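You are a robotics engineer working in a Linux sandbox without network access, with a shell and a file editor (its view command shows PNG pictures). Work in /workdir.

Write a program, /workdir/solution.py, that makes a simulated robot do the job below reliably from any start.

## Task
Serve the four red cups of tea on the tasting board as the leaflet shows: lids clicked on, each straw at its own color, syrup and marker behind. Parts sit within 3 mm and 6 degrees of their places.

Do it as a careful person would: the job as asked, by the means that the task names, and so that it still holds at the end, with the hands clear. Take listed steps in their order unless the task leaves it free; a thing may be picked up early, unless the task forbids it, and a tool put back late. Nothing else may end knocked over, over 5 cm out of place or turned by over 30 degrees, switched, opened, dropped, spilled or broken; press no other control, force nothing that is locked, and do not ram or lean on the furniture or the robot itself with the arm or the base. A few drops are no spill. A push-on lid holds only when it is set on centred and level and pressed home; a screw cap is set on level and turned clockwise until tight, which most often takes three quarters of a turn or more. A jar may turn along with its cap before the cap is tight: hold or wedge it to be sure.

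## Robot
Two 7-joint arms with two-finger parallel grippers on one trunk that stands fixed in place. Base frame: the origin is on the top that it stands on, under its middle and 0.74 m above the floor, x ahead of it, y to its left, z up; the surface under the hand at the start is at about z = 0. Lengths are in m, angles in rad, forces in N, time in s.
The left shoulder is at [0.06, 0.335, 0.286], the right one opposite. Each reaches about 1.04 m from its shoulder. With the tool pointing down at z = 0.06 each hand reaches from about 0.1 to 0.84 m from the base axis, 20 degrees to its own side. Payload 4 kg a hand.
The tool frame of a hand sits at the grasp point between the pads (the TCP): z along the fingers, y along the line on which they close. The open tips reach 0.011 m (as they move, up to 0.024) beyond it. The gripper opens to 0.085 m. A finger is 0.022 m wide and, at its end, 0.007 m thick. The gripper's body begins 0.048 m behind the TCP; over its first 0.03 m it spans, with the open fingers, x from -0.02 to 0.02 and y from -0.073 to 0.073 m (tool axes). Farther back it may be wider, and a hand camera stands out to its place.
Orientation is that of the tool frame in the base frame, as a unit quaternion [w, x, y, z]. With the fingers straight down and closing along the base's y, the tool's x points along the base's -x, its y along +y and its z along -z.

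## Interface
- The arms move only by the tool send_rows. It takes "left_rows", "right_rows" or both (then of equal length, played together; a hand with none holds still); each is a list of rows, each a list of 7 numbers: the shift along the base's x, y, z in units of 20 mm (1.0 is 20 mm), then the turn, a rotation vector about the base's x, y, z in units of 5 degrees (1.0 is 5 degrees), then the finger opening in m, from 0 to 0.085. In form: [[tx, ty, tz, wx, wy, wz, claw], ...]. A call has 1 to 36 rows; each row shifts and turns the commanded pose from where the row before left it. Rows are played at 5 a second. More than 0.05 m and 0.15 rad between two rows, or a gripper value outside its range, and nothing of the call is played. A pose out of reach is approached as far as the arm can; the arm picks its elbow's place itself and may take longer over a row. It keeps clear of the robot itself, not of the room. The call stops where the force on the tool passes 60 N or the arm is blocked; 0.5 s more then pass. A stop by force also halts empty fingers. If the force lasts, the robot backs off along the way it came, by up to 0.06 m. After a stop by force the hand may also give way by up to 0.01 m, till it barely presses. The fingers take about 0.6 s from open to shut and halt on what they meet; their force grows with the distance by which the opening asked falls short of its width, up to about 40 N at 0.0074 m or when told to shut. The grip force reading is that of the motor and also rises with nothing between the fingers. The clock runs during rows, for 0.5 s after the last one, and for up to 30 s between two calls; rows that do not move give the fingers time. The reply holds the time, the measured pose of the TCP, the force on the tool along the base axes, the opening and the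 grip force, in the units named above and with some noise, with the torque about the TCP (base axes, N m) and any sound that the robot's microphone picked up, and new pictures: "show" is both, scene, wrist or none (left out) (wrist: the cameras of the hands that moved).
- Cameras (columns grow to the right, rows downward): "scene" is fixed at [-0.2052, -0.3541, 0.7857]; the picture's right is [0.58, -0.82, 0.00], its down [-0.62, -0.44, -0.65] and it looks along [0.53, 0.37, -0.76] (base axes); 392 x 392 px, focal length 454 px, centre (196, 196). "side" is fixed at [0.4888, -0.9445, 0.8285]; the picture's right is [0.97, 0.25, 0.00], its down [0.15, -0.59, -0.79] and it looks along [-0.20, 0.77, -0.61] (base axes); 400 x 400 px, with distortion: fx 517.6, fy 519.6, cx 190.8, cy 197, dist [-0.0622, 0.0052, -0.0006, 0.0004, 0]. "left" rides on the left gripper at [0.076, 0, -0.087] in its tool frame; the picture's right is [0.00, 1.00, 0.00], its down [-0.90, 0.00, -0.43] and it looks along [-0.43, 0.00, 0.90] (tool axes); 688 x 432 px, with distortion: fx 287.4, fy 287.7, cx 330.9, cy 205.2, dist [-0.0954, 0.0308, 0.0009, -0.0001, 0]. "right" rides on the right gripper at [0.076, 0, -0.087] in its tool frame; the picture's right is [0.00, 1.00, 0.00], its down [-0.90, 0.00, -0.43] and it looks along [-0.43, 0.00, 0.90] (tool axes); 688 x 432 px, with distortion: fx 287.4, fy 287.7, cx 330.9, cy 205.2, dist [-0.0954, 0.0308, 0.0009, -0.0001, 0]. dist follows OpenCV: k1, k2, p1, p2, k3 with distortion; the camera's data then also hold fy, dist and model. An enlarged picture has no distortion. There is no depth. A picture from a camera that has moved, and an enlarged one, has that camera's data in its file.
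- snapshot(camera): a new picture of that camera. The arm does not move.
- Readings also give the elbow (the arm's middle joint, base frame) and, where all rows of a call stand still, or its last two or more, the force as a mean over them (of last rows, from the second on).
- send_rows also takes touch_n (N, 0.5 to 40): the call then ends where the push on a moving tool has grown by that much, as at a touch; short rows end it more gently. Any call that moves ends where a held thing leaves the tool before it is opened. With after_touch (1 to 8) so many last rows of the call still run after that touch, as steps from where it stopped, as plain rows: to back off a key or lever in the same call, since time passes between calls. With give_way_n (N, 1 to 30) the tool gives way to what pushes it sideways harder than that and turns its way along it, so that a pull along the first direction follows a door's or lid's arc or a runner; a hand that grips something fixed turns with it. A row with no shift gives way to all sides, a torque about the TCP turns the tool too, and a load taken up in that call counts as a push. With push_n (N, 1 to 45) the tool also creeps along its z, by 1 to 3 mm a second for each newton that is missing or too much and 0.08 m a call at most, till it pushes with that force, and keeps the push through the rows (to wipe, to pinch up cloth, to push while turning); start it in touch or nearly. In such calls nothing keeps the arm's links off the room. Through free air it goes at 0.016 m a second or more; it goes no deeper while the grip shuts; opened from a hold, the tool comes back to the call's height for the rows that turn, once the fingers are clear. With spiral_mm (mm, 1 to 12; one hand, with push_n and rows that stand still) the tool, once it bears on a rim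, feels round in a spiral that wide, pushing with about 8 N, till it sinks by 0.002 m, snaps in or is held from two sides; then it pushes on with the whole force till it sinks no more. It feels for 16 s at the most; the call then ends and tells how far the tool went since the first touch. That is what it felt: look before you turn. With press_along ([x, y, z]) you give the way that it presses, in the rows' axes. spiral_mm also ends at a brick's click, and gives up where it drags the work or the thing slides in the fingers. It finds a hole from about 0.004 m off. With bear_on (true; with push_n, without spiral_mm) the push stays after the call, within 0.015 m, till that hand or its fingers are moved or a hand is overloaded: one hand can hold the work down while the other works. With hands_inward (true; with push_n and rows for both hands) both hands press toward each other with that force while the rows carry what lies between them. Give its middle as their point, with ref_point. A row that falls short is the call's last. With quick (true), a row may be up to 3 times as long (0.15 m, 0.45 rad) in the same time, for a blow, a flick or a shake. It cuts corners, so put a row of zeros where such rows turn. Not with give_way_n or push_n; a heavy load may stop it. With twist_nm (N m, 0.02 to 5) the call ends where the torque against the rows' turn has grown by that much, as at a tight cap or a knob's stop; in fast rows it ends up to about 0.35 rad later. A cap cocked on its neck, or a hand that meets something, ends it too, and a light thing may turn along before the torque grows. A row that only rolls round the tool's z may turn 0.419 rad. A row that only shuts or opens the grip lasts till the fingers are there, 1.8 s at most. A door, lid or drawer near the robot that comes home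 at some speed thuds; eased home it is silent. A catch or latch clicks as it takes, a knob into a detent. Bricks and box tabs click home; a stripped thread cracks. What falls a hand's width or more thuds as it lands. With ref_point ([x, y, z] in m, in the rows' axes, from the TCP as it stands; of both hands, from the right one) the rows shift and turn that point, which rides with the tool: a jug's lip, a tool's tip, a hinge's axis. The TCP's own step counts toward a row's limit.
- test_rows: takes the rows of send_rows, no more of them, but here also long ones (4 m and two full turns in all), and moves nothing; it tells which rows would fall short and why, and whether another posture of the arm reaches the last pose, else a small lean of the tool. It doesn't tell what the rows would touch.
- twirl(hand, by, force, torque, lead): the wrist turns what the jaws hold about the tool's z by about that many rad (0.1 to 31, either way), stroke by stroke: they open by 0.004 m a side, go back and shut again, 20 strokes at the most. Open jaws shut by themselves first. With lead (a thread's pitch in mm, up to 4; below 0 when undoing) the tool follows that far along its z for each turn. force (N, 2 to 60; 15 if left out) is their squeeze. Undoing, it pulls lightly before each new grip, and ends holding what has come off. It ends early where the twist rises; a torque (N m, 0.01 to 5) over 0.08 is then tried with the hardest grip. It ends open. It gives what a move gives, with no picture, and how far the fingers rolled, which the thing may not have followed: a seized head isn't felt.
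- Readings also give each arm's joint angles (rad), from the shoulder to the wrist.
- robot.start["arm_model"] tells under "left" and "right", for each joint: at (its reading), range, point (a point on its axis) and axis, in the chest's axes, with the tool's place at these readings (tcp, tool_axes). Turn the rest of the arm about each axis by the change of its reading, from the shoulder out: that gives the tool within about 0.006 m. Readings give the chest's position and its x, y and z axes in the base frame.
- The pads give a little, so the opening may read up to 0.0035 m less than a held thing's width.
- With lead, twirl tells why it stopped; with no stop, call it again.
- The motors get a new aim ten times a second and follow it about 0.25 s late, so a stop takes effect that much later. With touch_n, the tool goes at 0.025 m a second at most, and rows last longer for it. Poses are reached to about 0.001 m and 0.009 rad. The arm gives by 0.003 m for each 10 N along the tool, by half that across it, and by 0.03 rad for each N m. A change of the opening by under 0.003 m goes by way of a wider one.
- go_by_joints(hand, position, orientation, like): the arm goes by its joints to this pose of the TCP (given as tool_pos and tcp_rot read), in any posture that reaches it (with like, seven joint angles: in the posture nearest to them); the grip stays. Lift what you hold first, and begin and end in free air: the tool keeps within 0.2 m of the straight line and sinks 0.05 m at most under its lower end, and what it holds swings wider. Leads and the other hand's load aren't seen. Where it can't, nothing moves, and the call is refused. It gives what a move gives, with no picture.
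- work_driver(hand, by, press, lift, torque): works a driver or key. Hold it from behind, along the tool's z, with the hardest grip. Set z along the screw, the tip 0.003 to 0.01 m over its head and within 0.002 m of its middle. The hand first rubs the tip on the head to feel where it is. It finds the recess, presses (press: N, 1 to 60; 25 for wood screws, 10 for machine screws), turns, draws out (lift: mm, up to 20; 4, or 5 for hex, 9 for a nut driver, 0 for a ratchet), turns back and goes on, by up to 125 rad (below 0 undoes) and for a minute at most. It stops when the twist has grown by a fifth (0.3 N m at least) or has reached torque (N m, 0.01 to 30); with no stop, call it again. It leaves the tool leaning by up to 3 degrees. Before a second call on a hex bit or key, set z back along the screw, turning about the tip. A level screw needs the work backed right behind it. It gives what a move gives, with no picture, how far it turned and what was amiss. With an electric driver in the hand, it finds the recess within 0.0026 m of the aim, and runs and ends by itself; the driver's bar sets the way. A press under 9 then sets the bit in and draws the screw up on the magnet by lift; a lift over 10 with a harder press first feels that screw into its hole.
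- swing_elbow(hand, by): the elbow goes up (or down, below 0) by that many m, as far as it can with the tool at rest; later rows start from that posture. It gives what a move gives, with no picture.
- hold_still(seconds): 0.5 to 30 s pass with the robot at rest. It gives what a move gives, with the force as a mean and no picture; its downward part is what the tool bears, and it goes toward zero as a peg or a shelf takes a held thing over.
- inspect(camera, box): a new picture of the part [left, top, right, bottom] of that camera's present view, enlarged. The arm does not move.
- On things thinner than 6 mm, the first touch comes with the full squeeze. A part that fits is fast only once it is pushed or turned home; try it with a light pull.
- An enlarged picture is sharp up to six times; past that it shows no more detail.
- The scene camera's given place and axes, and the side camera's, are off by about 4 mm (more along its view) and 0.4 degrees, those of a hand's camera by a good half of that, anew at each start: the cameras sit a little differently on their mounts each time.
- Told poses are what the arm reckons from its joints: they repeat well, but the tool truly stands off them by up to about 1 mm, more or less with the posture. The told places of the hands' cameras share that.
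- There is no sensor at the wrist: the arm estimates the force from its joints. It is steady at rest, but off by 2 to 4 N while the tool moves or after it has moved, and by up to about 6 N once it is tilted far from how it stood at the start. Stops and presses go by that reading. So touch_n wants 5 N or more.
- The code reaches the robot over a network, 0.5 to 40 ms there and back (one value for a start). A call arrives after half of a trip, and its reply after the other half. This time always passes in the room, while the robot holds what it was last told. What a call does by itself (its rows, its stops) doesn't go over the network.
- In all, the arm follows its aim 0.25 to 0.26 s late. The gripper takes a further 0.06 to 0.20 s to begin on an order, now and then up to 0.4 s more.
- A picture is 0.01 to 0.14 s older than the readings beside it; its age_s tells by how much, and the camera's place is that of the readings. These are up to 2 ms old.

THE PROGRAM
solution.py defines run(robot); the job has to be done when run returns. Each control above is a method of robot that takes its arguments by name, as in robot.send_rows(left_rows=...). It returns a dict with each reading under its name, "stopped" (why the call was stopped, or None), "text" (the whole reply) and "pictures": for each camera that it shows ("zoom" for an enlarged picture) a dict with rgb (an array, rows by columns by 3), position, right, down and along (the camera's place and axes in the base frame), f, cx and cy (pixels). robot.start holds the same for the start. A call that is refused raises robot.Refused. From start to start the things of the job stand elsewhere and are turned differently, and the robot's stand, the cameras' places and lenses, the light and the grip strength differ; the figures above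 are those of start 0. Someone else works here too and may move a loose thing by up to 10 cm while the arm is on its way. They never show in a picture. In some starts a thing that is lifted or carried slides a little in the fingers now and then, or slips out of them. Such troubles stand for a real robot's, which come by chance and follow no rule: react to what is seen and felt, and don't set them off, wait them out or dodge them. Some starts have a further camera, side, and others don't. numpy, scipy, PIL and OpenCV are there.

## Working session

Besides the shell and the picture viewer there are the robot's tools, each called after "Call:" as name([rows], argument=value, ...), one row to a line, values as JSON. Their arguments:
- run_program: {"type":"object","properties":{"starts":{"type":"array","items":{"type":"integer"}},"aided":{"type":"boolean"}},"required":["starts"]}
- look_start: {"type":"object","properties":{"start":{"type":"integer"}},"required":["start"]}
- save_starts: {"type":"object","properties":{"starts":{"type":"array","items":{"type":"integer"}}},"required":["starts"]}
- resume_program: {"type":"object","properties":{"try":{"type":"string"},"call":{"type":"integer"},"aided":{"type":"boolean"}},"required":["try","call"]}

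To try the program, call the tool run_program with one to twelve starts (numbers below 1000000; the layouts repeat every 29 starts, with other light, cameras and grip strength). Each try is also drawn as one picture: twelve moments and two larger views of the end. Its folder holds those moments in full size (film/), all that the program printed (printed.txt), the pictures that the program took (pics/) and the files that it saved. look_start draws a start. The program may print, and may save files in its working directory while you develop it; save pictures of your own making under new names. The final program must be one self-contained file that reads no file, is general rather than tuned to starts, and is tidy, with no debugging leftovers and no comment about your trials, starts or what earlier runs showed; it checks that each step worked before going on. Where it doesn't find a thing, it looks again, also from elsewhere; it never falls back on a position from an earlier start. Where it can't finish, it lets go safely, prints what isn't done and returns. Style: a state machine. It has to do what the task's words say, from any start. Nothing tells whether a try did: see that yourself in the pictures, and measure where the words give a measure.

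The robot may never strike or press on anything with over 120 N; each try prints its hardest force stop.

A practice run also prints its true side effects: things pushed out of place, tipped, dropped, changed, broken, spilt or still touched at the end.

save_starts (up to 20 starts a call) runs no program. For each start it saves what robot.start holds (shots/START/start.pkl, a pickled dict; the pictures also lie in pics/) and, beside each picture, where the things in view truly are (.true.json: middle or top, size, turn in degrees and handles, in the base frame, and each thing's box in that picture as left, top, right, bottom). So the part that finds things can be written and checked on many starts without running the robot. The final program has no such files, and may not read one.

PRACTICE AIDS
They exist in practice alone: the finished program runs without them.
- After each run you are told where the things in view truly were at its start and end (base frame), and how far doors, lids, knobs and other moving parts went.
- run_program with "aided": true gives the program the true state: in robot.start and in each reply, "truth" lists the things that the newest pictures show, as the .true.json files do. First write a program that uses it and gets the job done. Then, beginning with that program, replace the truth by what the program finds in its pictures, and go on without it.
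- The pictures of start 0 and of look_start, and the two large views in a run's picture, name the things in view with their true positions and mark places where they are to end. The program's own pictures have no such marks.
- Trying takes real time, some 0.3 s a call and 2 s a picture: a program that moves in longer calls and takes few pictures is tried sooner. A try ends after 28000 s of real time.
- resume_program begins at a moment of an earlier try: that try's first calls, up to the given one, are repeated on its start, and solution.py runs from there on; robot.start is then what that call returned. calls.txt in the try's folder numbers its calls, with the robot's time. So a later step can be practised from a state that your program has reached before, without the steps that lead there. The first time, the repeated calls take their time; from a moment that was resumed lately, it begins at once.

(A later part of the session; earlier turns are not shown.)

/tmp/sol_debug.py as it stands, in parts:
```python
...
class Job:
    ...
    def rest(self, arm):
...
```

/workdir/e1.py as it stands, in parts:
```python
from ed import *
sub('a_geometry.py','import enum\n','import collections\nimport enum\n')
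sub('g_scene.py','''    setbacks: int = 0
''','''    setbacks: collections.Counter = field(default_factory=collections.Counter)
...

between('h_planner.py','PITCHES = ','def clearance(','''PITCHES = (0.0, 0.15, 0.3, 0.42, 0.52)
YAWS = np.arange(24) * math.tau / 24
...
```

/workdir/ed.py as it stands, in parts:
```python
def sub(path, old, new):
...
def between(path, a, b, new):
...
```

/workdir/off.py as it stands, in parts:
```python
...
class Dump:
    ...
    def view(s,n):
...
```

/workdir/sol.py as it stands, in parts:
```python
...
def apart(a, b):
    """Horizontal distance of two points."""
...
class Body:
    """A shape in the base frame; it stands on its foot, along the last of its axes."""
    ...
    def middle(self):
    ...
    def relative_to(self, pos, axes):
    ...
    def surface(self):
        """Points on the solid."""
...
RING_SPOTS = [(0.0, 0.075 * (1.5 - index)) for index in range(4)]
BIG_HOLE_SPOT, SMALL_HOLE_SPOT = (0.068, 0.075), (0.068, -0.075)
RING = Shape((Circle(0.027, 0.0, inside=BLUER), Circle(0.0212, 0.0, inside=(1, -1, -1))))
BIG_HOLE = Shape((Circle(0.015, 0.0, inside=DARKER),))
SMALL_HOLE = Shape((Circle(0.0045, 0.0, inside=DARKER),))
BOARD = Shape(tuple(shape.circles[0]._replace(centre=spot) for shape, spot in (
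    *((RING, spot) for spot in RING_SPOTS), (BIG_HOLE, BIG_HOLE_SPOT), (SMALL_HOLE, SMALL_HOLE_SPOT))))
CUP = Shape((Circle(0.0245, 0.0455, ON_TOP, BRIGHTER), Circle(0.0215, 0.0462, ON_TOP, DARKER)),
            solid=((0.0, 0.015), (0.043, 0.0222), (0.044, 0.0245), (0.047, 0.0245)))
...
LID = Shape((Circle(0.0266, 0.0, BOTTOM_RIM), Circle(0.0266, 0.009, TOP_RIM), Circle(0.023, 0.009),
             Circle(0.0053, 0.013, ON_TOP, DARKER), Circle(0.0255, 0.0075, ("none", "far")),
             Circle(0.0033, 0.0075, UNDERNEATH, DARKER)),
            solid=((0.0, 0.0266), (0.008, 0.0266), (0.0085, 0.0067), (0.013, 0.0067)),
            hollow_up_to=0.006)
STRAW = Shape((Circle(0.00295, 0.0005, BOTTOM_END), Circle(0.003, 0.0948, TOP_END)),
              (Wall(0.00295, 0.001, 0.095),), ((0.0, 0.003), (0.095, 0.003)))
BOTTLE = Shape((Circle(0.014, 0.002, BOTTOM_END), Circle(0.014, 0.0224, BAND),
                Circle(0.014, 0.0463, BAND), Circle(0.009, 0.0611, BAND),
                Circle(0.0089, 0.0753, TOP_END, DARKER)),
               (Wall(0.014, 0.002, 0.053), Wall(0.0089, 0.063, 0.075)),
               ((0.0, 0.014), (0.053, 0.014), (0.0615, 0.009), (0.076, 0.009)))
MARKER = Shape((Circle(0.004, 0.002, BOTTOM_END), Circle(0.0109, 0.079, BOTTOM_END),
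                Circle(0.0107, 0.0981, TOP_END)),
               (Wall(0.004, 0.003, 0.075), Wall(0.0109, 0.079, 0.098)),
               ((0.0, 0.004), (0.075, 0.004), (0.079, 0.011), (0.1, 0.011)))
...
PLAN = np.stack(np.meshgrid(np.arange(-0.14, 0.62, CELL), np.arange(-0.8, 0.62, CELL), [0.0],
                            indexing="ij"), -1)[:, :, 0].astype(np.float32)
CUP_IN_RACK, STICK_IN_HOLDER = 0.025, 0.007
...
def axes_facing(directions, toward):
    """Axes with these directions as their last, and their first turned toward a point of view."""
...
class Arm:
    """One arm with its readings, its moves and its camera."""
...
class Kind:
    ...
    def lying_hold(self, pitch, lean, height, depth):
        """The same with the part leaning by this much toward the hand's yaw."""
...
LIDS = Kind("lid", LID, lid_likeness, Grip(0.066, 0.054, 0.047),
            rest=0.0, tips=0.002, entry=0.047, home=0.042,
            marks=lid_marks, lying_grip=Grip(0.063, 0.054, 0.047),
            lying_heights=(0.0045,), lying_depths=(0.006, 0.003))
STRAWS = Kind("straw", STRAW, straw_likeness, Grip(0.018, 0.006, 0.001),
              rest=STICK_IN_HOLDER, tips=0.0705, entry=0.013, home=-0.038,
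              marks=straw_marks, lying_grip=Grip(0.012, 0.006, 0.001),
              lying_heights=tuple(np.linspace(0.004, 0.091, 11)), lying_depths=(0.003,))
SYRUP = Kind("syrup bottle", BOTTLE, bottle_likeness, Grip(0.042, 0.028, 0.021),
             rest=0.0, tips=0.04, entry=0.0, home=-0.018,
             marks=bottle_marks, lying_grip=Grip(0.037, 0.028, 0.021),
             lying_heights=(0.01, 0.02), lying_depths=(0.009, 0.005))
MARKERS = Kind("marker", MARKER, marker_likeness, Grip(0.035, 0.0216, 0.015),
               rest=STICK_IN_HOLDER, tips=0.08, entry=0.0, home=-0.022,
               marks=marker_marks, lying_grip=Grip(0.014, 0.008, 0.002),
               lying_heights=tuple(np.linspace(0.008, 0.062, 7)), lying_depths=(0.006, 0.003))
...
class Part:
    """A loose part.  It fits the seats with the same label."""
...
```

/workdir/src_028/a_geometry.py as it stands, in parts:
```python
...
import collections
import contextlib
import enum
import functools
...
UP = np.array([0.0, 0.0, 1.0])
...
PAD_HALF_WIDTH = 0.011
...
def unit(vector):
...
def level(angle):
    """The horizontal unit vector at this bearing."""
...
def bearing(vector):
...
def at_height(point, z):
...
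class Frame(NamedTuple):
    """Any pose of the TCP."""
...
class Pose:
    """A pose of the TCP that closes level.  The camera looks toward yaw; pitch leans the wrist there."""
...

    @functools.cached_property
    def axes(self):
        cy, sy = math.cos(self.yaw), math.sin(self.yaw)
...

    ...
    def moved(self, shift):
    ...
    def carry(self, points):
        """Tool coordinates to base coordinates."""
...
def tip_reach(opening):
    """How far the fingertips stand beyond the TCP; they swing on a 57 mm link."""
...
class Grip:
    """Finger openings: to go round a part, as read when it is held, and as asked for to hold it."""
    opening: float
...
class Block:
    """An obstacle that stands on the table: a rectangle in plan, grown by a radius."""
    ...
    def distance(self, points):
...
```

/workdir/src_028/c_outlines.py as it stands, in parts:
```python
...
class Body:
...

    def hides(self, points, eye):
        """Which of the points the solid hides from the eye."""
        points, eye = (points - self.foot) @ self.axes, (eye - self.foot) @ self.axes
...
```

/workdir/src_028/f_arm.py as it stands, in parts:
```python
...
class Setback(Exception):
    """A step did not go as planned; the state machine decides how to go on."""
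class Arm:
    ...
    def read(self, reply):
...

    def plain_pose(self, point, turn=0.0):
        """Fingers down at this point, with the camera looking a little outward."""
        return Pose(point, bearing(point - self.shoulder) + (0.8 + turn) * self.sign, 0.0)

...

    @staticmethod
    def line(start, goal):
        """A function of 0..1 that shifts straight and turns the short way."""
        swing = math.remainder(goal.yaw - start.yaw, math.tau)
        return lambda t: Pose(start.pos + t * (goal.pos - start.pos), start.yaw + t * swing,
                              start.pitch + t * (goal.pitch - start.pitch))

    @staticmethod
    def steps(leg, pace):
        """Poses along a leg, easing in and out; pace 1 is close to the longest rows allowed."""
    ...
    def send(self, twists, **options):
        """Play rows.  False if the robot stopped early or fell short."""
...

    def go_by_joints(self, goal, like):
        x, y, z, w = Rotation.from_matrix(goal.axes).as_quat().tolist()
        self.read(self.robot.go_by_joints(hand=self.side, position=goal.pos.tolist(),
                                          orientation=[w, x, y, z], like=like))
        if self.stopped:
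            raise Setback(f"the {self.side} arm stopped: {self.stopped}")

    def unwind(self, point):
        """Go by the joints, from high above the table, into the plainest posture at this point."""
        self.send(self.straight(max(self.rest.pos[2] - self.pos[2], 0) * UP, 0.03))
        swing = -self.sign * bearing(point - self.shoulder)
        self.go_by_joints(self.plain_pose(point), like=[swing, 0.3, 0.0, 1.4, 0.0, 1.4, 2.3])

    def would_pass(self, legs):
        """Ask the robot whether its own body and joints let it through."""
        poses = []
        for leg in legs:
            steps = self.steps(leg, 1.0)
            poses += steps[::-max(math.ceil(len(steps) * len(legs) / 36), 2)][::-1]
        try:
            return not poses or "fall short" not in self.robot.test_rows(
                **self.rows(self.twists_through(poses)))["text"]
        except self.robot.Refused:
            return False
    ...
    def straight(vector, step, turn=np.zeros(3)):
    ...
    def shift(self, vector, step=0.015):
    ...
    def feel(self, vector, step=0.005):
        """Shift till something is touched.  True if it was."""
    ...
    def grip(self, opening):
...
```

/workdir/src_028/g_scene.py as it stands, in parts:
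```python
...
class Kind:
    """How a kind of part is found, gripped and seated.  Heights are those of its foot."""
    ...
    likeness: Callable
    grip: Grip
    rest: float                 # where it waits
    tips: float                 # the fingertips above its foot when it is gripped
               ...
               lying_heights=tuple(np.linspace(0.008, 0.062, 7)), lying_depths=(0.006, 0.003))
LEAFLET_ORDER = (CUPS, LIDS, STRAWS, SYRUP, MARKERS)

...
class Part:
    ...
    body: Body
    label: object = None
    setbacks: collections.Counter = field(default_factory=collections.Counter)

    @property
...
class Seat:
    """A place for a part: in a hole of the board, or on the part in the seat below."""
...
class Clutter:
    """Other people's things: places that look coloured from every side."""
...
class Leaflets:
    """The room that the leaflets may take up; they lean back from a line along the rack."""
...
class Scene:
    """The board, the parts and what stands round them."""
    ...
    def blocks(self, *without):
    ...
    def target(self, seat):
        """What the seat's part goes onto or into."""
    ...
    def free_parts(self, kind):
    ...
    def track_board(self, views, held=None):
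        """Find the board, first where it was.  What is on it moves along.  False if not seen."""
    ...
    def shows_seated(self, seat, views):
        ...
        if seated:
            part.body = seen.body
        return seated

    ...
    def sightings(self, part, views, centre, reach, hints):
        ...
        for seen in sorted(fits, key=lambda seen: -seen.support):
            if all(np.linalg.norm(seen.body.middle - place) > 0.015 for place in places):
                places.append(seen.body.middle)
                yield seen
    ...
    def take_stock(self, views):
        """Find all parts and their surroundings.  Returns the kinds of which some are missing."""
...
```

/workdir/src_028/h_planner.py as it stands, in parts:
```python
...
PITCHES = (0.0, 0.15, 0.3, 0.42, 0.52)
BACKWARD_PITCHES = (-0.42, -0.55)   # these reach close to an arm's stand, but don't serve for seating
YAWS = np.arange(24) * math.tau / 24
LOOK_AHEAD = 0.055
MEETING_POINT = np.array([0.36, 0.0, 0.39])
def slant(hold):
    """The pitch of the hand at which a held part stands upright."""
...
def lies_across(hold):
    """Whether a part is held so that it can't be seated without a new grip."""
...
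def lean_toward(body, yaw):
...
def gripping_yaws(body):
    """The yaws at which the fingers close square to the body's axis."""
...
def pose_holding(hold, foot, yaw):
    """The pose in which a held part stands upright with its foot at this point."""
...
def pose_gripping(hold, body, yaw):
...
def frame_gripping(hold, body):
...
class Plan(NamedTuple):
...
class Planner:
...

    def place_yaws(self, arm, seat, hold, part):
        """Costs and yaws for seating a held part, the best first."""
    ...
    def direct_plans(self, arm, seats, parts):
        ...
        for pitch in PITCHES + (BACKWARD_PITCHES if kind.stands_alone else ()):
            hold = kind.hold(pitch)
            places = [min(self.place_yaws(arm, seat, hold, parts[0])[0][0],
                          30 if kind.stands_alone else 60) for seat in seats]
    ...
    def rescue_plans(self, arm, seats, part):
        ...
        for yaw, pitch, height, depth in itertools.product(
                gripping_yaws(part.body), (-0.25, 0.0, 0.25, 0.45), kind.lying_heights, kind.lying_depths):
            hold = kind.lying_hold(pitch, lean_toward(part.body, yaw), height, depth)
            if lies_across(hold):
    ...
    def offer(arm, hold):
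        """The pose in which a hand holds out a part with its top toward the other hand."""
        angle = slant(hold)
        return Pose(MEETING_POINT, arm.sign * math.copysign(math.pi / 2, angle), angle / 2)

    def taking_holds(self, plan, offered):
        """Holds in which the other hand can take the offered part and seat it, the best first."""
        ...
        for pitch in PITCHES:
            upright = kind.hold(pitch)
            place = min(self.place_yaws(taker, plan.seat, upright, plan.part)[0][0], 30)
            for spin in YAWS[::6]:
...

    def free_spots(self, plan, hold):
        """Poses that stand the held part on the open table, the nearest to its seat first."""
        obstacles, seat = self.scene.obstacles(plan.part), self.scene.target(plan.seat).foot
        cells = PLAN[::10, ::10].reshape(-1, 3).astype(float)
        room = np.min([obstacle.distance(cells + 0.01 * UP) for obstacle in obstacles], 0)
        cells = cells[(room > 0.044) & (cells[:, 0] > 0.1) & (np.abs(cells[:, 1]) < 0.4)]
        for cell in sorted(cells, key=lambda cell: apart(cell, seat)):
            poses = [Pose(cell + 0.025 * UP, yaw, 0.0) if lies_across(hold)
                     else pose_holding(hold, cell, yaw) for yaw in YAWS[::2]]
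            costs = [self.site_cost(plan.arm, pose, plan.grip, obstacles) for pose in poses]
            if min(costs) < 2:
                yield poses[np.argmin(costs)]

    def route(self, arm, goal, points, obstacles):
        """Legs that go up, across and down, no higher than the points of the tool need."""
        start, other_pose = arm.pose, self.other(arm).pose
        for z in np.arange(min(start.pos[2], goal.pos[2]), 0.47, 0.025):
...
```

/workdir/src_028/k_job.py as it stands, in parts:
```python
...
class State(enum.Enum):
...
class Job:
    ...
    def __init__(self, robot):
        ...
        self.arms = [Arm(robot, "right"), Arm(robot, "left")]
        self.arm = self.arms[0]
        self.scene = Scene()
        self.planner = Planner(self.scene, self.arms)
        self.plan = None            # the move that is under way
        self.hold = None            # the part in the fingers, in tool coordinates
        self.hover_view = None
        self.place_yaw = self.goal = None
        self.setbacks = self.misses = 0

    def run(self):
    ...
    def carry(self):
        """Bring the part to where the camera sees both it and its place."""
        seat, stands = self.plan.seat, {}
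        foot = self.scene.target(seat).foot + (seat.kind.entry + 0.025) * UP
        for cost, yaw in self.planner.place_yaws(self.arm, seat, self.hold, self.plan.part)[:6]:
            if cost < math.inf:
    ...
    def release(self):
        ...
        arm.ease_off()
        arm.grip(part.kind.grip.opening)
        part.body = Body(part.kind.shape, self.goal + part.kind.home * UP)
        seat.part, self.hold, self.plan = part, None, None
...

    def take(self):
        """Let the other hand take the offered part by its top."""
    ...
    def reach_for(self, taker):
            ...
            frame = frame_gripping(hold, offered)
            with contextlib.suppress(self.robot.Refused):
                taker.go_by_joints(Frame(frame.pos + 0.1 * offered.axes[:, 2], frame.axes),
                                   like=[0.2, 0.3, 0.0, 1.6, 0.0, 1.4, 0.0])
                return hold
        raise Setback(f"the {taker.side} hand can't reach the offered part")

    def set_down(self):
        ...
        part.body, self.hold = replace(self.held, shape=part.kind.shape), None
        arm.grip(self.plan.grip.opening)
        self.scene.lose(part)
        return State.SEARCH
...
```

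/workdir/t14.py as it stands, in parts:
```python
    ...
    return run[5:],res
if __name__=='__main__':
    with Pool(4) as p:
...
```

```bash
cd /workdir && cat > e2.py <<'EOF'
from ed import *
between('f_arm.py','    def go_by_joints(self, goal, like):','    def would_pass','''    def go_by_joints(self, goal, like):
        """False if the robot knows no way there; then nothing has moved."""
        x, y, z, w = Rotation.from_matrix(goal.axes).as_quat().tolist()
        try:
            self.read(self.robot.go_by_joints(hand=self.side, position=goal.pos.tolist(),
                                              orientation=[w, x, y, z], like=like))
        except self.robot.Refused:
            return False
        if self.stopped:
            raise Setback(f"the {self.side} arm stopped: {self.stopped}")
        return True

    def unwind(self, point):
        """Go by the joints, from high above the table, into the plainest posture at this point."""
        like = [-self.sign * bearing(point - self.shoulder), 0.3, 0.0, 1.4, 0.0, 1.4, 2.3]
        for height in self.rest.pos[2] + np.arange(0.0, 0.2, 0.04):
            if height > self.pos[2] + 0.01:
                self.send(self.straight((height - self.pos[2]) * UP, 0.03))
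            if self.go_by_joints(self.plain_pose(point), like):
                return
        raise Setback(f"the {self.side} arm can't unwind")

''')
between('h_planner.py','    @staticmethod\n    def offer(arm, hold):','    def taking_holds','''    @staticmethod
    def offers(arm, hold):
        """Poses in which a hand holds out a part with its top toward the other hand."""
        angle = (slant(hold) + 2.2) % math.tau - 2.2
        for share, swing in itertools.product((0.5, 0.4, 0.6), (0.0, 0.3, -0.3)):
            yield Pose(MEETING_POINT, arm.sign * (math.copysign(math.pi / 2, angle) + swing),
                       share * angle)

''')
between('k_job.py','''        arm = self.arm
        self.travel(arm.plain_pose(MEETING_POINT, turn)''','''    def take(self):''','''        arm = self.arm
        for pose in self.planner.offers(arm, self.hold):
            if self.follow_route([replace(pose, pitch=0.0)]) and arm.go_by_joints(pose, arm.joints):
                self.check_grip()
                self.see_held()
                return State.TAKE
        raise Setback(f"the {arm.side} hand can't hold out the {self.plan.part.kind.name}")

''')
between('k_job.py','''            with contextlib.suppress(self.robot.Refused):
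                taker.go_by''','''        raise Setback(f"the {taker.side} hand can't reach''','''            if taker.go_by_joints(Frame(frame.pos + 0.1 * offered.axes[:, 2], frame.axes),
                                  like=[0.2, 0.3, 0.0, 1.6, 0.0, 1.4, 0.0]):
                return hold
''')
sub('a_geometry.py','import contextlib\n','')
sub('f_arm.py','''    def plain_pose(self, point, turn=0.0):''','''    def plain_pose(self, point):''')
sub('f_arm.py','''(0.8 + turn) * self.sign''','''0.8 * self.sign''')
EOF
python3 e2.py; grep -n "plain_pose\|contextlib" src/*.py
cat > src/v_offer.py <<'EOF'

# ---- practice only: hand-overs with empty hands ----
def run(robot):
    robot = _Robot(robot); job = _G['job'] = Job(robot)
    Job.check_grip = lambda s: None; Job.see_held = lambda s: None
    Planner.place_yaws = lambda s, arm, seat, hold, part: [(0.0, 0.0)]
    for arm in job.arms: job.park(arm)
    for arm in job.arms:
        for kind, lean in ((LIDS, 3.1), (LIDS, -2.8), (LIDS, -2.3), (LIDS, 2.3), (LIDS, -2.0), (SYRUP, 1.57), (SYRUP, -1.57), (SYRUP, -1.2), (STRAWS, 1.2), (STRAWS, 1.9), (MARKERS, -1.9)):
            job.hold = None; job.use(arm)
            hold = kind.lying_hold(0.0, -lean, kind.lying_heights[len(kind.lying_heights) // 2 - 1], kind.lying_depths[0])
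            part = Part(kind, hold); job.hold = hold
            job.plan = Plan(0, arm, part, None, hold, kind.lying_grip, 0.0)
            arm.grip(kind.lying_grip.width); taker = job.planner.other(arm); n = _G['n']; t = _G['clock']
            try:
                job.offer(); a = np.round(arm.joints, 1).tolist()
                h = job.reach_for(taker); b = np.round(taker.joints, 1).tolist()
                f = frame_gripping(h, job.held)
                ok = not taker.feel(f.pos + 0.002 * job.held.axes[:, 2] - taker.pos, 0.01)
                arm.grip(kind.lying_grip.opening); arm.shift(-0.09 * arm.axes[:, 2]); arm.unwind(arm.rest.pos); taker.unwind(MEETING_POINT)
                _print(arm.side[0], kind.name, round(slant(hold), 1), 'ok' if ok else 'MET', 'calls', _G['n'] - n, 's', round(_G['clock'] - t), 'taker pitch', round(slant(h), 2))
            except Setback as e:
                _print(arm.side[0], kind.name, round(slant(hold), 1), 'FAILED', e)
                for x in job.arms: job.hold = None; job.park(x)
EOF
./build.sh src/z_debug.py src/v_offer.py
```

```text
src/f_arm.py:17:        self.rest = self.plain_pose(at_height(self.shoulder + 0.32 * level(self.sign), 0.36))
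src/f_arm.py:46:    def plain_pose(self, point):
src/f_arm.py:157:            if self.go_by_joints(self.plain_pose(point), like):
```

Call:
run_program(starts=[0], aided=true)

```text
start 0: the program ran to its end; ended at 1017 s after 356 calls; force stops 0; side effects: none; picture: runs/030_start0/film.png
truly, at the start (base frame, m): tasting board middle [0.223, 0.005, 0.016], turned -89.0 degrees; sample cup middle [0.385, 0.218, 0.049], turned -90.0 degrees; reusable straw middle [0.395, -0.18, 0.055], turned -90.0 degrees; sample cup middle [0.385, 0.143, 0.049], turned -90.0 degrees; reusable straw middle [0.395, -0.108, 0.055], turned -90.0 degrees; sample cup middle [0.385, 0.068, 0.049], turned -90.0 degrees; reusable straw middle [0.395, -0.216, 0.055], turned -90.0 degrees; sample cup middle [0.385, -0.007, 0.049], turned -90.0 degrees; reusable straw middle [0.395, -0.144, 0.055], turned -90.0 degrees; syrup bottle middle [0.239, -0.292, 0.038], turned -80.0 degrees; order marker middle [0.395, -0.252, 0.057], turned -90.0 degrees; cup lid middle [0.138, -0.202, 0.007], turned -91.0 degrees; cup lid middle [0.057, 0.195, 0.007], turned -95.0 degrees; cup lid middle [0.336, -0.244, 0.007], turned -79.0 degrees; cup lid middle [0.217, 0.244, 0.007], turned -62.0 degrees; leaflet middle [0.558, 0.052, 0.133], turned -95.0 degrees
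truly, at the end (base frame, m): tasting board middle [0.223, 0.005, 0.016], turned -89.0 degrees; sample cup middle [0.385, 0.218, 0.049], turned -90.0 degrees; reusable straw middle [0.395, -0.18, 0.055], turned -90.0 degrees; sample cup middle [0.385, 0.143, 0.049], turned -90.0 degrees; reusable straw middle [0.395, -0.108, 0.055], turned -90.0 degrees; sample cup middle [0.385, 0.068, 0.049], turned -90.0 degrees; reusable straw middle [0.395, -0.216, 0.055], turned -90.0 degrees; sample cup middle [0.385, -0.007, 0.049], turned -90.0 degrees; reusable straw middle [0.395, -0.144, 0.055], turned -90.0 degrees; syrup bottle middle [0.239, -0.292, 0.038], turned -80.0 degrees; order marker middle [0.395, -0.252, 0.057], turned -90.0 degrees; cup lid middle [0.138, -0.202, 0.007], turned -91.0 degrees; cup lid middle [0.057, 0.195, 0.007], turned -95.0 degrees; cup lid middle [0.336, -0.244, 0.007], turned -79.0 degrees; cup lid middle [0.217, 0.244, 0.007], turned -62.0 degrees; bearing bridge middle [0.235, 0.525, 0.112], turned -90.0 degrees
r lid 3.1 ok calls 11 s 56 taker pitch 0.0
r lid -2.8 FAILED the left hand can't reach the offered part
r lid -2.3 FAILED the left hand can't reach the offered part
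r lid 2.3 ok calls 11 s 39 taker pitch 0.0
r lid -2.0 ok calls 11 s 46 taker pitch 0.0
r syrup bottle 1.6 ok calls 11 s 34 taker pitch 0.0
r syrup bottle -1.6 ok calls 11 s 43 taker pitch 0.0
r syrup bottle -1.2 ok calls 11 s 43 taker pitch 0.0
r straw 1.2 ok calls 11 s 34 taker pitch 0.15
r straw 1.9 ok calls 11 s 36 taker pitch 0.0
r marker -1.9 ok calls 11 s 45 taker pitch 0.0
l lid 3.1 ok calls 10 s 36 taker pitch 0.0
l lid -2.8 FAILED the right hand can't reach the offered part
l lid -2.3 FAILED the right hand can't reach the offered part
l lid 2.3 ok calls 11 s 40 taker pitch 0.0
l lid -2.0 ok calls 11 s 46 taker pitch 0.0
l syrup bottle 1.6 ok calls 11 s 34 taker pitch 0.0
l syrup bottle -1.6 ok calls 11 s 44 taker pitch 0.0
l syrup bottle -1.2 ok calls 11 s 44 taker pitch 0.0
l straw 1.2 ok calls 11 s 34 taker pitch 0.15
l straw 1.9 ok calls 11 s 37 taker pitch 0.0
l marker -1.9 ok calls 11 s 45 taker pitch 0.0
```

```bash
cd /workdir && cat > e2.py <<'EOF'
from ed import *
sub('h_planner.py','''        angle = (slant(hold) + 2.2) % math.tau - 2.2
''','''        angle = slant(hold)
''')
EOF
python3 e2.py
sed -i 's/for kind, lean in (.*):$/for kind, lean in ((LIDS, -3.1), (LIDS, -2.8), (LIDS, -2.55), (LIDS, -2.3), (LIDS, 2.7)):/' src/v_offer.py
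./build.sh src/z_debug.py src/v_offer.py
```

```text
(no output)
```

Call:
run_program(starts=[0], aided=true)

```text
start 0: the program ran to its end; ended at 594 s after 149 calls; force stops 0; side effects: none; picture: runs/031_start0/film.png
truly, at the start (base frame, m): tasting board middle [0.223, 0.005, 0.016], turned -89.0 degrees; sample cup middle [0.385, 0.218, 0.049], turned -90.0 degrees; reusable straw middle [0.395, -0.18, 0.055], turned -90.0 degrees; sample cup middle [0.385, 0.143, 0.049], turned -90.0 degrees; reusable straw middle [0.395, -0.108, 0.055], turned -90.0 degrees; sample cup middle [0.385, 0.068, 0.049], turned -90.0 degrees; reusable straw middle [0.395, -0.216, 0.055], turned -90.0 degrees; sample cup middle [0.385, -0.007, 0.049], turned -90.0 degrees; reusable straw middle [0.395, -0.144, 0.055], turned -90.0 degrees; syrup bottle middle [0.239, -0.292, 0.038], turned -80.0 degrees; order marker middle [0.395, -0.252, 0.057], turned -90.0 degrees; cup lid middle [0.138, -0.202, 0.007], turned -91.0 degrees; cup lid middle [0.057, 0.195, 0.007], turned -95.0 degrees; cup lid middle [0.336, -0.244, 0.007], turned -79.0 degrees; cup lid middle [0.217, 0.244, 0.007], turned -62.0 degrees; leaflet middle [0.558, 0.052, 0.133], turned -95.0 degrees
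truly, at the end (base frame, m): tasting board middle [0.223, 0.005, 0.016], turned -89.0 degrees; sample cup middle [0.385, 0.218, 0.049], turned -90.0 degrees; reusable straw middle [0.395, -0.18, 0.055], turned -90.0 degrees; sample cup middle [0.385, 0.143, 0.049], turned -90.0 degrees; reusable straw middle [0.395, -0.108, 0.055], turned -90.0 degrees; sample cup middle [0.385, 0.068, 0.049], turned -90.0 degrees; reusable straw middle [0.395, -0.216, 0.055], turned -90.0 degrees; sample cup middle [0.385, -0.007, 0.049], turned -90.0 degrees; reusable straw middle [0.395, -0.144, 0.055], turned -90.0 degrees; syrup bottle middle [0.239, -0.292, 0.038], turned -80.0 degrees; order marker middle [0.395, -0.252, 0.057], turned -90.0 degrees; cup lid middle [0.138, -0.202, 0.007], turned -91.0 degrees; cup lid middle [0.057, 0.195, 0.007], turned -95.0 degrees; cup lid middle [0.336, -0.244, 0.007], turned -79.0 degrees; cup lid middle [0.217, 0.244, 0.007], turned -62.0 degrees; bearing bridge middle [0.235, 0.525, 0.112], turned -90.0 degrees
r lid -3.1 ok calls 11 s 61 taker pitch 0.0
r lid -2.8 ok calls 11 s 44 taker pitch 0.0
r lid -2.5 ok calls 11 s 45 taker pitch 0.0
r lid -2.3 ok calls 11 s 46 taker pitch 0.0
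r lid 2.7 ok calls 11 s 39 taker pitch 0.0
l lid -3.1 ok calls 11 s 47 taker pitch 0.0
l lid -2.8 ok calls 11 s 62 taker pitch 0.0
l lid -2.5 ok calls 11 s 62 taker pitch 0.0
l lid -2.3 ok calls 11 s 46 taker pitch 0.0
l lid 2.7 ok calls 11 s 56 taker pitch 0.0
```

```bash
cd /workdir && cat > e2.py <<'EOF'
from ed import *
between('a_geometry.py','''    """Finger openings: to go round a part''','''    @functools.cached_property
    def points''','''    """A way to pinch a part."""
    opening: float          # to go round it
    width: float            # as read when it is held
    squeeze: float          # as asked for to hold it
    heights: tuple          # where along its axis the fingertips may go
    depths: tuple = (0.0,)  # and how far below that point

''')
between('g_scene.py','''    grip: Grip
    rest: float''','''LEAFLET_ORDER =''','''    grips: tuple                # by its top, the usual one first
    rest: float                 # where it waits
    entry: float                # above the foot of its target as the two meet
    home: float                 # above the foot of its target when it is seated
    marks: Callable = None      # how it is found when it has fallen over
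    lying_grip: Grip = None

    @property
    def grip(self):
        return self.grips[0]

    @property
    def stands_alone(self):
        return self.rest != STICK_IN_HOLDER

    def hold(self, grip, pitch, lean=0.0, height=None, depth=0.0):
        """The part in tool coordinates, as it leans toward the yaw of a hand with this pitch."""
        up, axes = Pose(UP, 0.0, pitch).axes[2], Pose(UP, 0.0, pitch - lean).axes.T
        off_centre = np.clip(PAD_HALF_WIDTH * math.sin(pitch), -0.005, 0.005)
        corner_drop = (PAD_HALF_WIDTH - abs(off_centre)) * abs(math.sin(pitch))
        gripped = (-off_centre, 0, tip_reach(grip.width)) + (depth - corner_drop) * up
        return Body(self.shape, gripped - (height or grip.heights[0]) * axes[:, 2], axes)


CUPS = Kind("cup", CUP, cup_likeness, (Grip(0.062, 0.047, 0.044, (0.032,)),),
            rest=CUP_IN_RACK, entry=0.0, home=-0.0125)
LIDS = Kind("lid", LID, lid_likeness,
            (Grip(0.066, 0.054, 0.047, (0.002,)), Grip(0.024, 0.0134, 0.007, (0.009,))),
            rest=0.0, entry=0.047, home=0.042, marks=lid_marks,
            lying_grip=Grip(0.063, 0.054, 0.047, (0.0045,), (0.006, 0.003)))
STRAWS = Kind("straw", STRAW, straw_likeness, (Grip(0.018, 0.006, 0.001, (0.0705,)),),
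              rest=STICK_IN_HOLDER, entry=0.013, home=-0.038, marks=straw_marks,
              lying_grip=Grip(0.012, 0.006, 0.001, tuple(np.linspace(0.004, 0.091, 11)), (0.003,)))
SYRUP = Kind("syrup bottle", BOTTLE, bottle_likeness, (Grip(0.042, 0.028, 0.021, (0.04,)),),
             rest=0.0, entry=0.0, home=-0.018, marks=bottle_marks,
             lying_grip=Grip(0.037, 0.028, 0.021, (0.01, 0.02), (0.009, 0.005)))
MARKERS = Kind("marker", MARKER, marker_likeness, (Grip(0.035, 0.0216, 0.015, (0.08,)),),
               rest=STICK_IN_HOLDER, entry=0.0, home=-0.022, marks=marker_marks,
               lying_grip=Grip(0.014, 0.008, 0.002, tuple(np.linspace(0.008, 0.062, 7)),
                               (0.006, 0.003)))
''')
sub('h_planner.py','''            hold = kind.hold(pitch)
''','''            hold = kind.hold(kind.grip, pitch)
''')
sub('h_planner.py','''(-0.25, 0.0, 0.25, 0.45), kind.lying_heights, kind.lying_depths):
            hold = kind.lying_hold(pitch, lean''','''(-0.25, 0.0, 0.25, 0.45), kind.lying_grip.heights, kind.lying_grip.depths):
            hold = kind.hold(kind.lying_grip, pitch, lean''')
sub('h_planner.py','upright = kind.hold(pitch)','upright = kind.hold(kind.grip, pitch)')
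EOF
python3 e2.py; ./build.sh
cat > scn.py <<'EOF'
# scenes for offline planning tests
from off import *
import os
class Rob:
    Refused=RuntimeError
    def __init__(s,n): s.start=pickle.load(open(f'shots/{n}/start.pkl','rb'))
def scene_of(run):
    f=f'runs/{run}/scene.pkl'
    D=Dump(run)
    if not os.path.exists(f):
        vs=[D.view(n) for n in range(len(D.d['views'])) if D.d['views'][n]['state']=='survey']
        sc=Scene(); sc.track_board(vs[-3:]); sc.take_stock(vs)
        pickle.dump(dict(board=(sc.board.foot,sc.board.axes),stands=[vars(b) for b in sc.stands],parts=[(p.kind.name,p.label,p.body.foot,p.body.axes) for p in sc.parts],
          clutter=sc.clutter.tree.data,seats=[s.label for s in sc.seats if s.kind is STRAWS]),open(f,'wb'))
    d=pickle.load(open(f,'rb')); sc=Scene(); K={k.name:k for k in LEAFLET_ORDER}
    sc.board=Body(BOARD,*d['board']); sc.stands=[Block(**b) for b in d['stands']]
    sc.parts=[Part(K[k],Body(K[k].shape,f,a),l) for k,l,f,a in d['parts']]
    r=sc.stands[0]; sc.leaflets=Leaflets(r.centre+0.045*level(r.yaw),level(r.yaw))
    sc.clutter=Clutter.__new__(Clutter); sc.clutter.tree=spatial.cKDTree(d['clutter'])
    hole=lambda sh,sp: Body(sh,np.array([*sp,0.0]))
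    sc.seats=[Seat('bottle',SYRUP,hole=hole(BIG_HOLE,BIG_HOLE_SPOT)),Seat('marker',MARKERS,hole=hole(SMALL_HOLE,SMALL_HOLE_SPOT))]
    for i,(sp,c) in enumerate(zip(RING_SPOTS,d['seats'])):
        cup=Seat('cup',CUPS,i,hole=hole(RING,sp)); lid=Seat('lid',LIDS,below=cup); sc.seats+=[cup,lid,Seat('straw',STRAWS,c,below=lid)]
    rob=Rob(0); arms=[Arm(rob,'right'),Arm(rob,'left')]
    for a in arms: a.pos,a.axes=a.rest.pos,a.rest.axes
    return sc,Planner(sc,arms)
def fill(sc,kind,count=4):
    for seat in [s for s in sc.seats if s.kind is kind and not s.part][:count]:
        p=[p for p in sc.free_parts(kind) if p.label==seat.label][0]
        p.body=Body(kind.shape,sc.target(seat).foot+kind.home*UP); seat.part=p
EOF
ls shots | head -3
cat > t15.py <<'EOF'
from scn import *
import sys
from multiprocessing import Pool
def lid_at(mid,normal):
    ax=axes_facing(unit(np.array(normal,float)),np.array([1,0.1,0.01])); return Body(LID,mid-0.0065*ax[:,2],ax)
def poses(sc,rng):
    B=sc.board; X,Y=B.axes[:,0],B.axes[:,1]; cups=[p.body.foot for p in sc.parts if p.kind is CUPS]
    solid=sc.blocks(*sc.parts)
    def ok(b): 
        P=b.surface(); return all((s.distance(P+0.0015*UP)>0).all() for s in solid) and all(((np.hypot(*(P-c)[:,:2].T)>0.015+0.0072*(P[:,2]-c[2])/0.043)|(P[:,2]>c[2]+0.046)).all() for c in cups) and np.hypot(*P[:,:2].T).min()>0.055
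    def draw(name,f):
        for _ in range(300):
            b=f()
            if ok(b): return name,b
    for flip in (1,1,1,-1):
        z=0.0065
        def table():
            return lid_at(at_height(B.carry(np.array([rng.uniform(-0.1,0.15),rng.uniform(-0.21,0.21),0])),z),(0,0,flip))
        def board():
            return lid_at(at_height(B.carry(np.array([rng.uniform(-0.04,0.09),rng.uniform(-0.15,0.15),0])),z+0.032),(0,0,flip))
        def edge():
            side=rng.choice(4,p=(0.35,0.15,0.25,0.25)); a=rng.uniform(0.65,1.25)
            e,o=[((-0.044,rng.uniform(-0.15,0.15)),-X),((0.096,rng.uniform(-0.15,0.15)),X),((rng.uniform(-0.04,0.09),0.155),Y),((rng.uniform(-0.04,0.09),-0.155),-Y)][side]
            e=B.carry(np.array([*e,0])); n=o*math.sin(a)+UP*math.cos(a); d=o*math.cos(a)-UP*math.sin(a)
            return lid_at(e+d*(0.032/math.sin(a)-0.0266)+n*(0.0065 if flip>0 else 0.004),n*flip)
        def cup():
            a=rng.uniform(0.68,0.85); c=cups[rng.integers(4)]; o=level(rng.uniform(0,math.tau))
            e=at_height(c+0.0245*o,0.067); n=o*math.sin(a)+UP*math.cos(a); d=o*math.cos(a)-UP*math.sin(a)
            b=lid_at(e+d*(0.035/math.sin(a)-0.0266)+n*(0.0075 if flip>0 else 0.005),n*flip)
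            return b if solid[-1].distance(b.middle[None]+0.0266*d-0.01*UP)[0]==0 else lid_at(c,UP)
        def oncup():
            a=rng.uniform(0.0,0.2); c=cups[rng.integers(4)]; o=level(rng.uniform(0,math.tau))
            return lid_at(at_height(c+0.008*o,0.0735+0.02*a),(o*math.sin(a)+UP*math.cos(a))*flip)
        for f in (table,board,edge,cup,oncup):
            r=draw(f.__name__+('+' if flip>0 else '-'),f)
            if r: yield r
def one(run):
    sc,pl=scene_of(run); fill(sc,CUPS); rng=np.random.default_rng(1); out=[]
    part=sc.free_parts(LIDS)[0]; seats=[s for s in sc.seats if s.kind is LIDS][:1]
    for rep in range(2):
      for name,b in list(poses(sc,rng)):
        part.body=b
        def best(g,ps): return min(pl.pick_yaws(a,part,LIDS.hold(g,p),g)[0][0] for a in pl.arms for p in ps)
        rim=best(LIDS.grips[0],PITCHES+BACKWARD_PITCHES); boss=best(LIDS.grips[1],(0,0.15,-0.15))
        res=min([p.cost for a in pl.arms for p in pl.rescue_plans(a,seats,part)]+[math.inf]) if part.fallen else math.inf
        out.append((name,rim<1e9,boss<1e9,res<1e9,run,b))
    return [o[:5]+(o[5].foot,o[5].axes) for o in out]
if __name__=='__main__':
    runs=['029_start49','029_start50','029_start52','029_start54','029_start56','029_start57','027_start5','027_start22']
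    with Pool(2) as p: R=sum(p.map(one,runs),[])
    pickle.dump(R,open('t15.pkl','wb'))
    for n in sorted({r[0] for r in R}):
        X=np.array([r[1:4] for r in R if r[0]==n]); print(n,len(X),'rim %.2f rim|res %.2f boss %.2f any %.2f'%(X[:,0].mean(),(X[:,0]|X[:,2]).mean(),X[:,1].mean(),X.any(1).mean()))
EOF
time python3 t15.py
```

```text
0
1
10
board+ 48 rim 0.98 rim|res 0.98 boss 0.98 any 0.98
board- 16 rim 0.00 rim|res 0.81 boss 0.00 any 0.81
cup+ 48 rim 0.33 rim|res 0.33 boss 0.77 any 0.77
cup- 16 rim 0.00 rim|res 0.25 boss 0.00 any 0.25
edge+ 48 rim 0.73 rim|res 0.73 boss 0.31 any 0.73
edge- 16 rim 0.00 rim|res 0.75 boss 0.00 any 0.75
oncup+ 48 rim 1.00 rim|res 1.00 boss 1.00 any 1.00
oncup- 16 rim 0.00 rim|res 1.00 boss 0.00 any 1.00
table+ 48 rim 0.92 rim|res 0.92 boss 0.83 any 0.92
table- 16 rim 0.00 rim|res 0.94 boss 0.00 any 0.94
real	1m17.322s
user	2m29.797s
sys	0m1.939s
```

```bash
cd /workdir && cat > t16.py <<'EOF'
from scn import *
from multiprocessing import Pool
R=[r for r in pickle.load(open('t15.pkl','rb')) if not (r[1] or r[3])]
def one(r):
    sc,pl=scene_of(r[4]); fill(sc,CUPS); part=sc.free_parts(LIDS)[0]; part.body=b=Body(LID,r[5],r[6])
    def best(g,ps): return min(pl.pick_yaws(a,part,LIDS.hold(g,p),g)[0][0] for a in pl.arms for p in ps)
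    tight=best(Grip(0.059,0.054,0.047,(0.002,)),PITCHES+BACKWARD_PITCHES+(-0.2,0.75,-0.75))
    high=best(Grip(0.059,0.054,0.047,(0.005,)),PITCHES+BACKWARD_PITCHES+(-0.2,0.75,-0.75))
    boss=best(LIDS.grips[1],(0,0.15,-0.15,0.3,-0.3,0.5,-0.5))
    loc=b.relative_to(sc.board.foot,sc.board.axes)
    return r[0],r[4][-2:],int(tight<1e9),int(high<1e9),int(r[2]),int(boss<1e9),np.round(b.middle*1000).astype(int).tolist(),np.round(loc.middle[:2]*1000).astype(int).tolist(),round(math.degrees(b.lean)),round(math.degrees(bearing(loc.axes[:,2])))
if __name__=='__main__':
    with Pool(2) as p: X=sorted(p.map(one,R))
    for x in X: print(*x)
EOF
time python3 t16.py | tr -d ','
```

```text
board+ 22 0 0 0 0 [190 -409 38] [-30 -73] 0 0
board- 52 0 0 0 0 [333 -107 38] [38 -72] 180 0
board- 56 0 0 0 0 [282 -65 38] [38 -72] 180 0
board- t5 0 0 0 0 [268 -364 38] [38 -72] 180 0
cup+ 22 0 0 0 0 [182 -263 56] [-27 74] 46 127
cup+ 22 0 0 0 0 [248 -406 56] [28 -74] 45 -52
cup+ 22 0 0 1 1 [250 -336 55] [35 -4] 42 44
cup+ 22 1 1 1 1 [262 -425 57] [41 -94] 47 25
cup+ 49 0 0 0 0 [238 -71 55] [29 -74] 42 53
cup+ 49 0 0 0 0 [249 73 57] [29 71] 47 49
cup+ 49 0 0 1 1 [249 -83 55] [41 -85] 41 34
cup+ 49 0 0 1 1 [261 88 56] [39 87] 44 -33
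cup+ 49 0 1 1 1 [261 64 55] [42 63] 41 32
cup+ 50 0 0 0 0 [224 -102 56] [-31 -70] 46 -133
cup+ 50 0 0 1 1 [306 24 57] [36 64] 47 36
cup+ 50 0 1 1 1 [298 -104 55] [43 -64] 40 -32
cup+ 52 0 0 1 1 [321 37 55] [35 72] 42 45
cup+ 52 0 0 1 1 [322 46 56] [36 82] 44 -41
cup+ 52 0 0 1 1 [329 -113 55] [34 -78] 42 45
cup+ 54 0 0 0 0 [245 31 56] [-30 71] 46 132
cup+ 54 0 0 0 0 [302 -47 57] [30 -5] 47 48
cup+ 54 0 0 0 0 [306 33 55] [31 75] 42 51
cup+ 54 0 0 1 1 [315 42 56] [39 85] 44 -35
cup+ 54 0 0 1 1 [317 21 55] [42 64] 41 32
cup+ 56 0 0 1 1 [270 78 55] [35 72] 42 45
cup+ 56 0 0 1 1 [270 88 56] [35 81] 44 -42
cup+ 56 0 0 1 1 [280 -71 55] [35 -78] 42 45
cup+ 57 0 0 0 0 [187 84 57] [-23 75] 47 -122
cup+ 57 0 0 0 0 [200 -66 56] [-31 -76] 43 130
cup+ 57 0 0 0 0 [238 96 57] [29 79] 48 -49
cup+ 57 0 0 1 1 [247 85 56] [36 68] 44 40
cup+ 57 0 0 1 1 [258 13 55] [37 -6] 42 41
cup+ t5 0 0 1 1 [252 -212 56] [35 81] 44 -42
cup+ t5 0 0 1 1 [260 -296 55] [35 -4] 42 44
cup+ t5 0 0 1 1 [266 -371 55] [35 -79] 42 44
cup+ t5 1 1 1 1 [276 -383 55] [45 -92] 41 25
cup- 22 0 0 0 0 [256 -402 53] [36 -70] 140 138
cup- 49 0 0 0 0 [193 83 54] [-28 76] 137 52
cup- 50 0 0 0 0 [241 49 55] [-31 82] 134 45
cup- 50 0 0 0 0 [293 -126 53] [40 -87] 139 -147
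cup- 52 0 0 0 0 [319 32 55] [32 67] 134 -137
cup- 52 0 0 0 0 [340 -125 53] [45 -90] 141 -154
cup- 54 0 0 0 0 [246 38 54] [-29 77] 137 50
cup- 56 0 0 0 0 [277 -76 55] [32 -83] 134 -137
cup- 56 0 0 0 0 [281 66 53] [45 59] 141 -154
cup- 57 0 0 0 0 [250 80 54] [39 62] 137 -148
cup- t5 0 0 0 0 [200 -378 55] [-31 -81] 134 -46
cup- t5 0 0 0 0 [257 -301 55] [33 -8] 134 -138
edge+ 49 1 1 0 0 [227 -162 27] [25 -165] 63 -90
edge+ 49 1 1 0 0 [260 -166 26] [59 -166] 58 -90
edge+ 50 0 0 0 0 [214 -198 26] [-30 -166] 58 -90
edge+ 50 0 0 0 0 [365 -83 26] [107 -36] 59 0
edge+ 52 0 0 0 0 [242 -112 27] [-52 -71] 72 -180
edge+ 52 0 0 0 0 [244 -144 27] [-53 -104] 70 -180
edge+ 56 1 1 0 0 [192 -70 27] [-52 -71] 72 180
edge+ 56 1 1 0 0 [194 -102 27] [-53 -104] 70 180
edge+ 57 0 0 0 1 [328 -145 24] [85 -171] 47 -90
edge+ 57 1 1 0 0 [183 181 24] [-14 171] 48 90
edge+ t5 0 0 0 0 [159 -258 23] [-62 42] 45 180
edge+ t5 0 0 0 0 [178 -370 27] [-52 -71] 72 180
edge+ t5 0 0 0 0 [180 -403 27] [-53 -104] 70 180
edge- 50 0 0 0 0 [190 -177 23] [-56 -148] 129 0
edge- 50 0 0 0 0 [202 -101 25] [-53 -72] 122 0
edge- 54 0 0 0 0 [377 -143 22] [110 -96] 132 180
edge- t5 0 0 0 0 [175 -420 22] [-59 -121] 133 0
table+ 22 0 1 0 1 [115 -269 6] [-94 73] 0 0
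table+ 22 1 1 0 0 [344 -130 6] [145 194] 0 0
table+ 50 0 0 0 0 [330 -243 6] [90 -199] 0 0
table+ 54 0 0 0 0 [194 -162 6] [-73 -125] 0 0
table- t5 0 0 0 0 [240 -502 6] [-1 -208] 180 0
real	0m6.931s
user	0m11.105s
sys	0m0.543s
```

```bash
cd /workdir && cat > e2.py <<'EOF'
from ed import *
sub('g_scene.py','''            (Grip(0.066, 0.054, 0.047, (0.002,)), Grip(0.024, 0.0134, 0.007, (0.009,))),
''','''            (Grip(0.066, 0.054, 0.047, (0.002,)), Grip(0.06, 0.054, 0.047, (0.004,)),
             Grip(0.024, 0.0134, 0.007, (0.009,))),
''')
sub('g_scene.py','''    label: object = None
    setbacks''','''    label: object = None
    astray: bool = False
    setbacks''')
sub('g_scene.py','''        part.body = seen.body
        if part.kind is STRAWS and''','''        part.body, part.astray = seen.body, True
        if part.kind is STRAWS and''')
sub('g_scene.py','''            if all(np.linalg.norm(seen.body.middle - place) > 0.015 for place in places):
''','''            if (all(np.linalg.norm(seen.body.middle - place) > 0.015 for place in places)
                    and not any(other.body.contains(seen.body.middle) for other in self.parts)):
''')
sub('c_outlines.py','''    def hides(self, points, eye):
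        """Which of the points the solid''','''    def contains(self, point):
        x, y, z = (point - self.foot) @ self.axes
        return math.hypot(x, y) < np.interp(z, *zip(*self.shape.solid), left=0, right=0)

    def hides(self, points, eye):
        """Which of the points the solid''')
between('h_planner.py','    def place_yaws(','    @staticmethod\n    def offers','''    def place_yaws(self, arm, seat, part, hold, grip):
        """Costs and yaws for seating a held part, the best first."""
        if slant(hold) < -0.3:
            return [(math.inf, 0.0)]
        stack = [part, *(s.part for s in (seat.below, seat.below and seat.below.below) if s)]
        obstacles = self.scene.obstacles(*stack)
        foot = self.scene.target(seat).foot + seat.kind.home * UP
        return sorted((self.site_cost(arm, pose_holding(hold, foot, yaw), grip, obstacles,
                                      LOOK_AHEAD), yaw) for yaw in YAWS)

    def direct_plans(self, seats, parts, grip):
        """Ways to take a part by its top; one that can't be seated so is set down on the way."""
        kind = seats[0].kind
        pitches = PITCHES + (BACKWARD_PITCHES if kind.stands_alone else ())
        for arm, pitch in itertools.product(self.arms, pitches):
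            hold = kind.hold(grip, pitch)
            places = [min(self.place_yaws(arm, seat, parts[0], hold, grip)[0][0],
                          30 if kind.stands_alone else 60) for seat in seats]
            for part in parts:
                pick, yaw = self.pick_yaws(arm, part, hold, grip)[0]
                for seat, place in zip(seats, places):
                    yield Plan(pick + place + 2.5 * abs(pitch), arm, part, seat, hold, grip, yaw)

    def rescue_plans(self, seats, part):
        """Ways to take a part as it lies, in order to pass it to the other hand."""
        kind, grip, obstacles = part.kind, part.kind.lying_grip, self.scene.obstacles(part)
        for arm, yaw, pitch, height, depth in itertools.product(
                self.arms, gripping_yaws(part.body), (-0.25, 0.0, 0.25, 0.45), grip.heights, grip.depths):
            hold = kind.hold(grip, pitch, lean_toward(part.body, yaw), height, depth)
            if lies_across(hold):
                cost = (self.site_cost(arm, pose_gripping(hold, part.body, yaw), grip, obstacles)
                        + 6 + 4 * abs(pitch) + 20 * abs(height - kind.shape.height / 2) - 300 * depth)
                yield from (Plan(cost, arm, part, seat, hold, grip, yaw) for seat in seats)

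    def plans(self, seats, parts):
        """All ways to bring the parts to the seats; further grips only for those left over."""
        plans = [plan for part in parts if part.fallen for plan in self.rescue_plans(seats, part)]
        for grip in parts[0].kind.grips:
            plans += self.direct_plans(seats, parts, grip) if parts else []
            plans = [plan for plan in plans if plan.cost < math.inf]
            parts = [part for part in parts if all(plan.part is not part for plan in plans)]
        return [plan for plan in plans if plan.part.label == plan.seat.label]

    def next_plan(self, seats, parts, active):
        """The cheapest move out of the cheapest way to fill the seats; stray parts go first."""
        costed = [plan._replace(cost=plan.cost + 0.4 * (plan.arm is not active)
                                + 2 * plan.part.setbacks[plan.arm]
                                + apart(plan.part.body.foot, self.scene.target(plan.seat).foot))
                  for plan in self.plans(seats, parts)]
        options = {(plan.part, plan.seat): plan for plan in sorted(costed, key=lambda plan: -plan.cost)}
        ways = [[options[pair] for pair in zip(some_parts, some_seats) if pair in options]
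                for some_parts in itertools.permutations(parts, min(len(parts), len(seats)))
                for some_seats in itertools.combinations(seats, len(some_parts))]
        way = min(ways, key=lambda plans: sum(plan.cost - 1000 for plan in plans))
        return min(way, key=lambda plan: (not plan.part.astray, plan.cost), default=None)

''')
sub('h_planner.py','self.place_yaws(taker, plan.seat, upright, plan.part)','self.place_yaws(taker, plan.seat, plan.part, upright, kind.grip)')
sub('k_job.py','''        seat, stands = self.plan.seat, {}
''','''        (_, arm, part, seat, _, grip, _), stands = self.plan, {}
''')
sub('k_job.py','self.planner.place_yaws(self.arm, seat, self.hold, self.plan.part)','self.planner.place_yaws(arm, seat, part, self.hold, grip)')
sub('k_job.py','arm.grip(part.kind.grip.opening)\n        part.body','arm.grip(self.plan.grip.opening)\n        part.body')
between('h_planner.py','    def free_spots(','    def route(','''    def free_spots(self, plan, hold):
        """Poses that put the held part on the open table where it is easy to take up again."""
        obstacles, seat = self.scene.obstacles(plan.part), self.scene.target(plan.seat).foot
        cells = PLAN[::15, ::15].reshape(-1, 3).astype(float)
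        room = np.min([obstacle.distance(cells + 0.01 * UP) for obstacle in obstacles], 0)
        room = np.minimum(room + 0.02, np.min([np.hypot(*(cells - point)[:, :2].T) - 0.12 for point in (
            np.zeros(3), *(arm.shoulder for arm in self.arms))], 0))
        costs = np.linalg.norm(cells - seat, axis=1) + 6 * np.maximum(0.1 - room, 0)
        for cell in cells[np.argsort(costs)[:np.sum(room > 0.064)]]:
            poses = [Pose(cell + 0.025 * UP, yaw, 0.0) if lies_across(hold)
                     else pose_holding(hold, cell, yaw) for yaw in YAWS[::2]]
            costs = [self.site_cost(plan.arm, pose, plan.grip, obstacles) for pose in poses]
            if min(costs) < 2:
                yield poses[np.argmin(costs)]

''')
EOF
python3 e2.py; ./build.sh; grep -n "class Clutter" -A26 src/g_scene.py | tail -8
```

```text
105-
106-    def distance(self, points):
107-        return self.tree.query(points, distance_upper_bound=0.05)[0] - 0.005
108-
109-    def could_touch(self, point, reach):
110-        return self.tree.query(point)[0] < reach + 0.1
111-
112-
```

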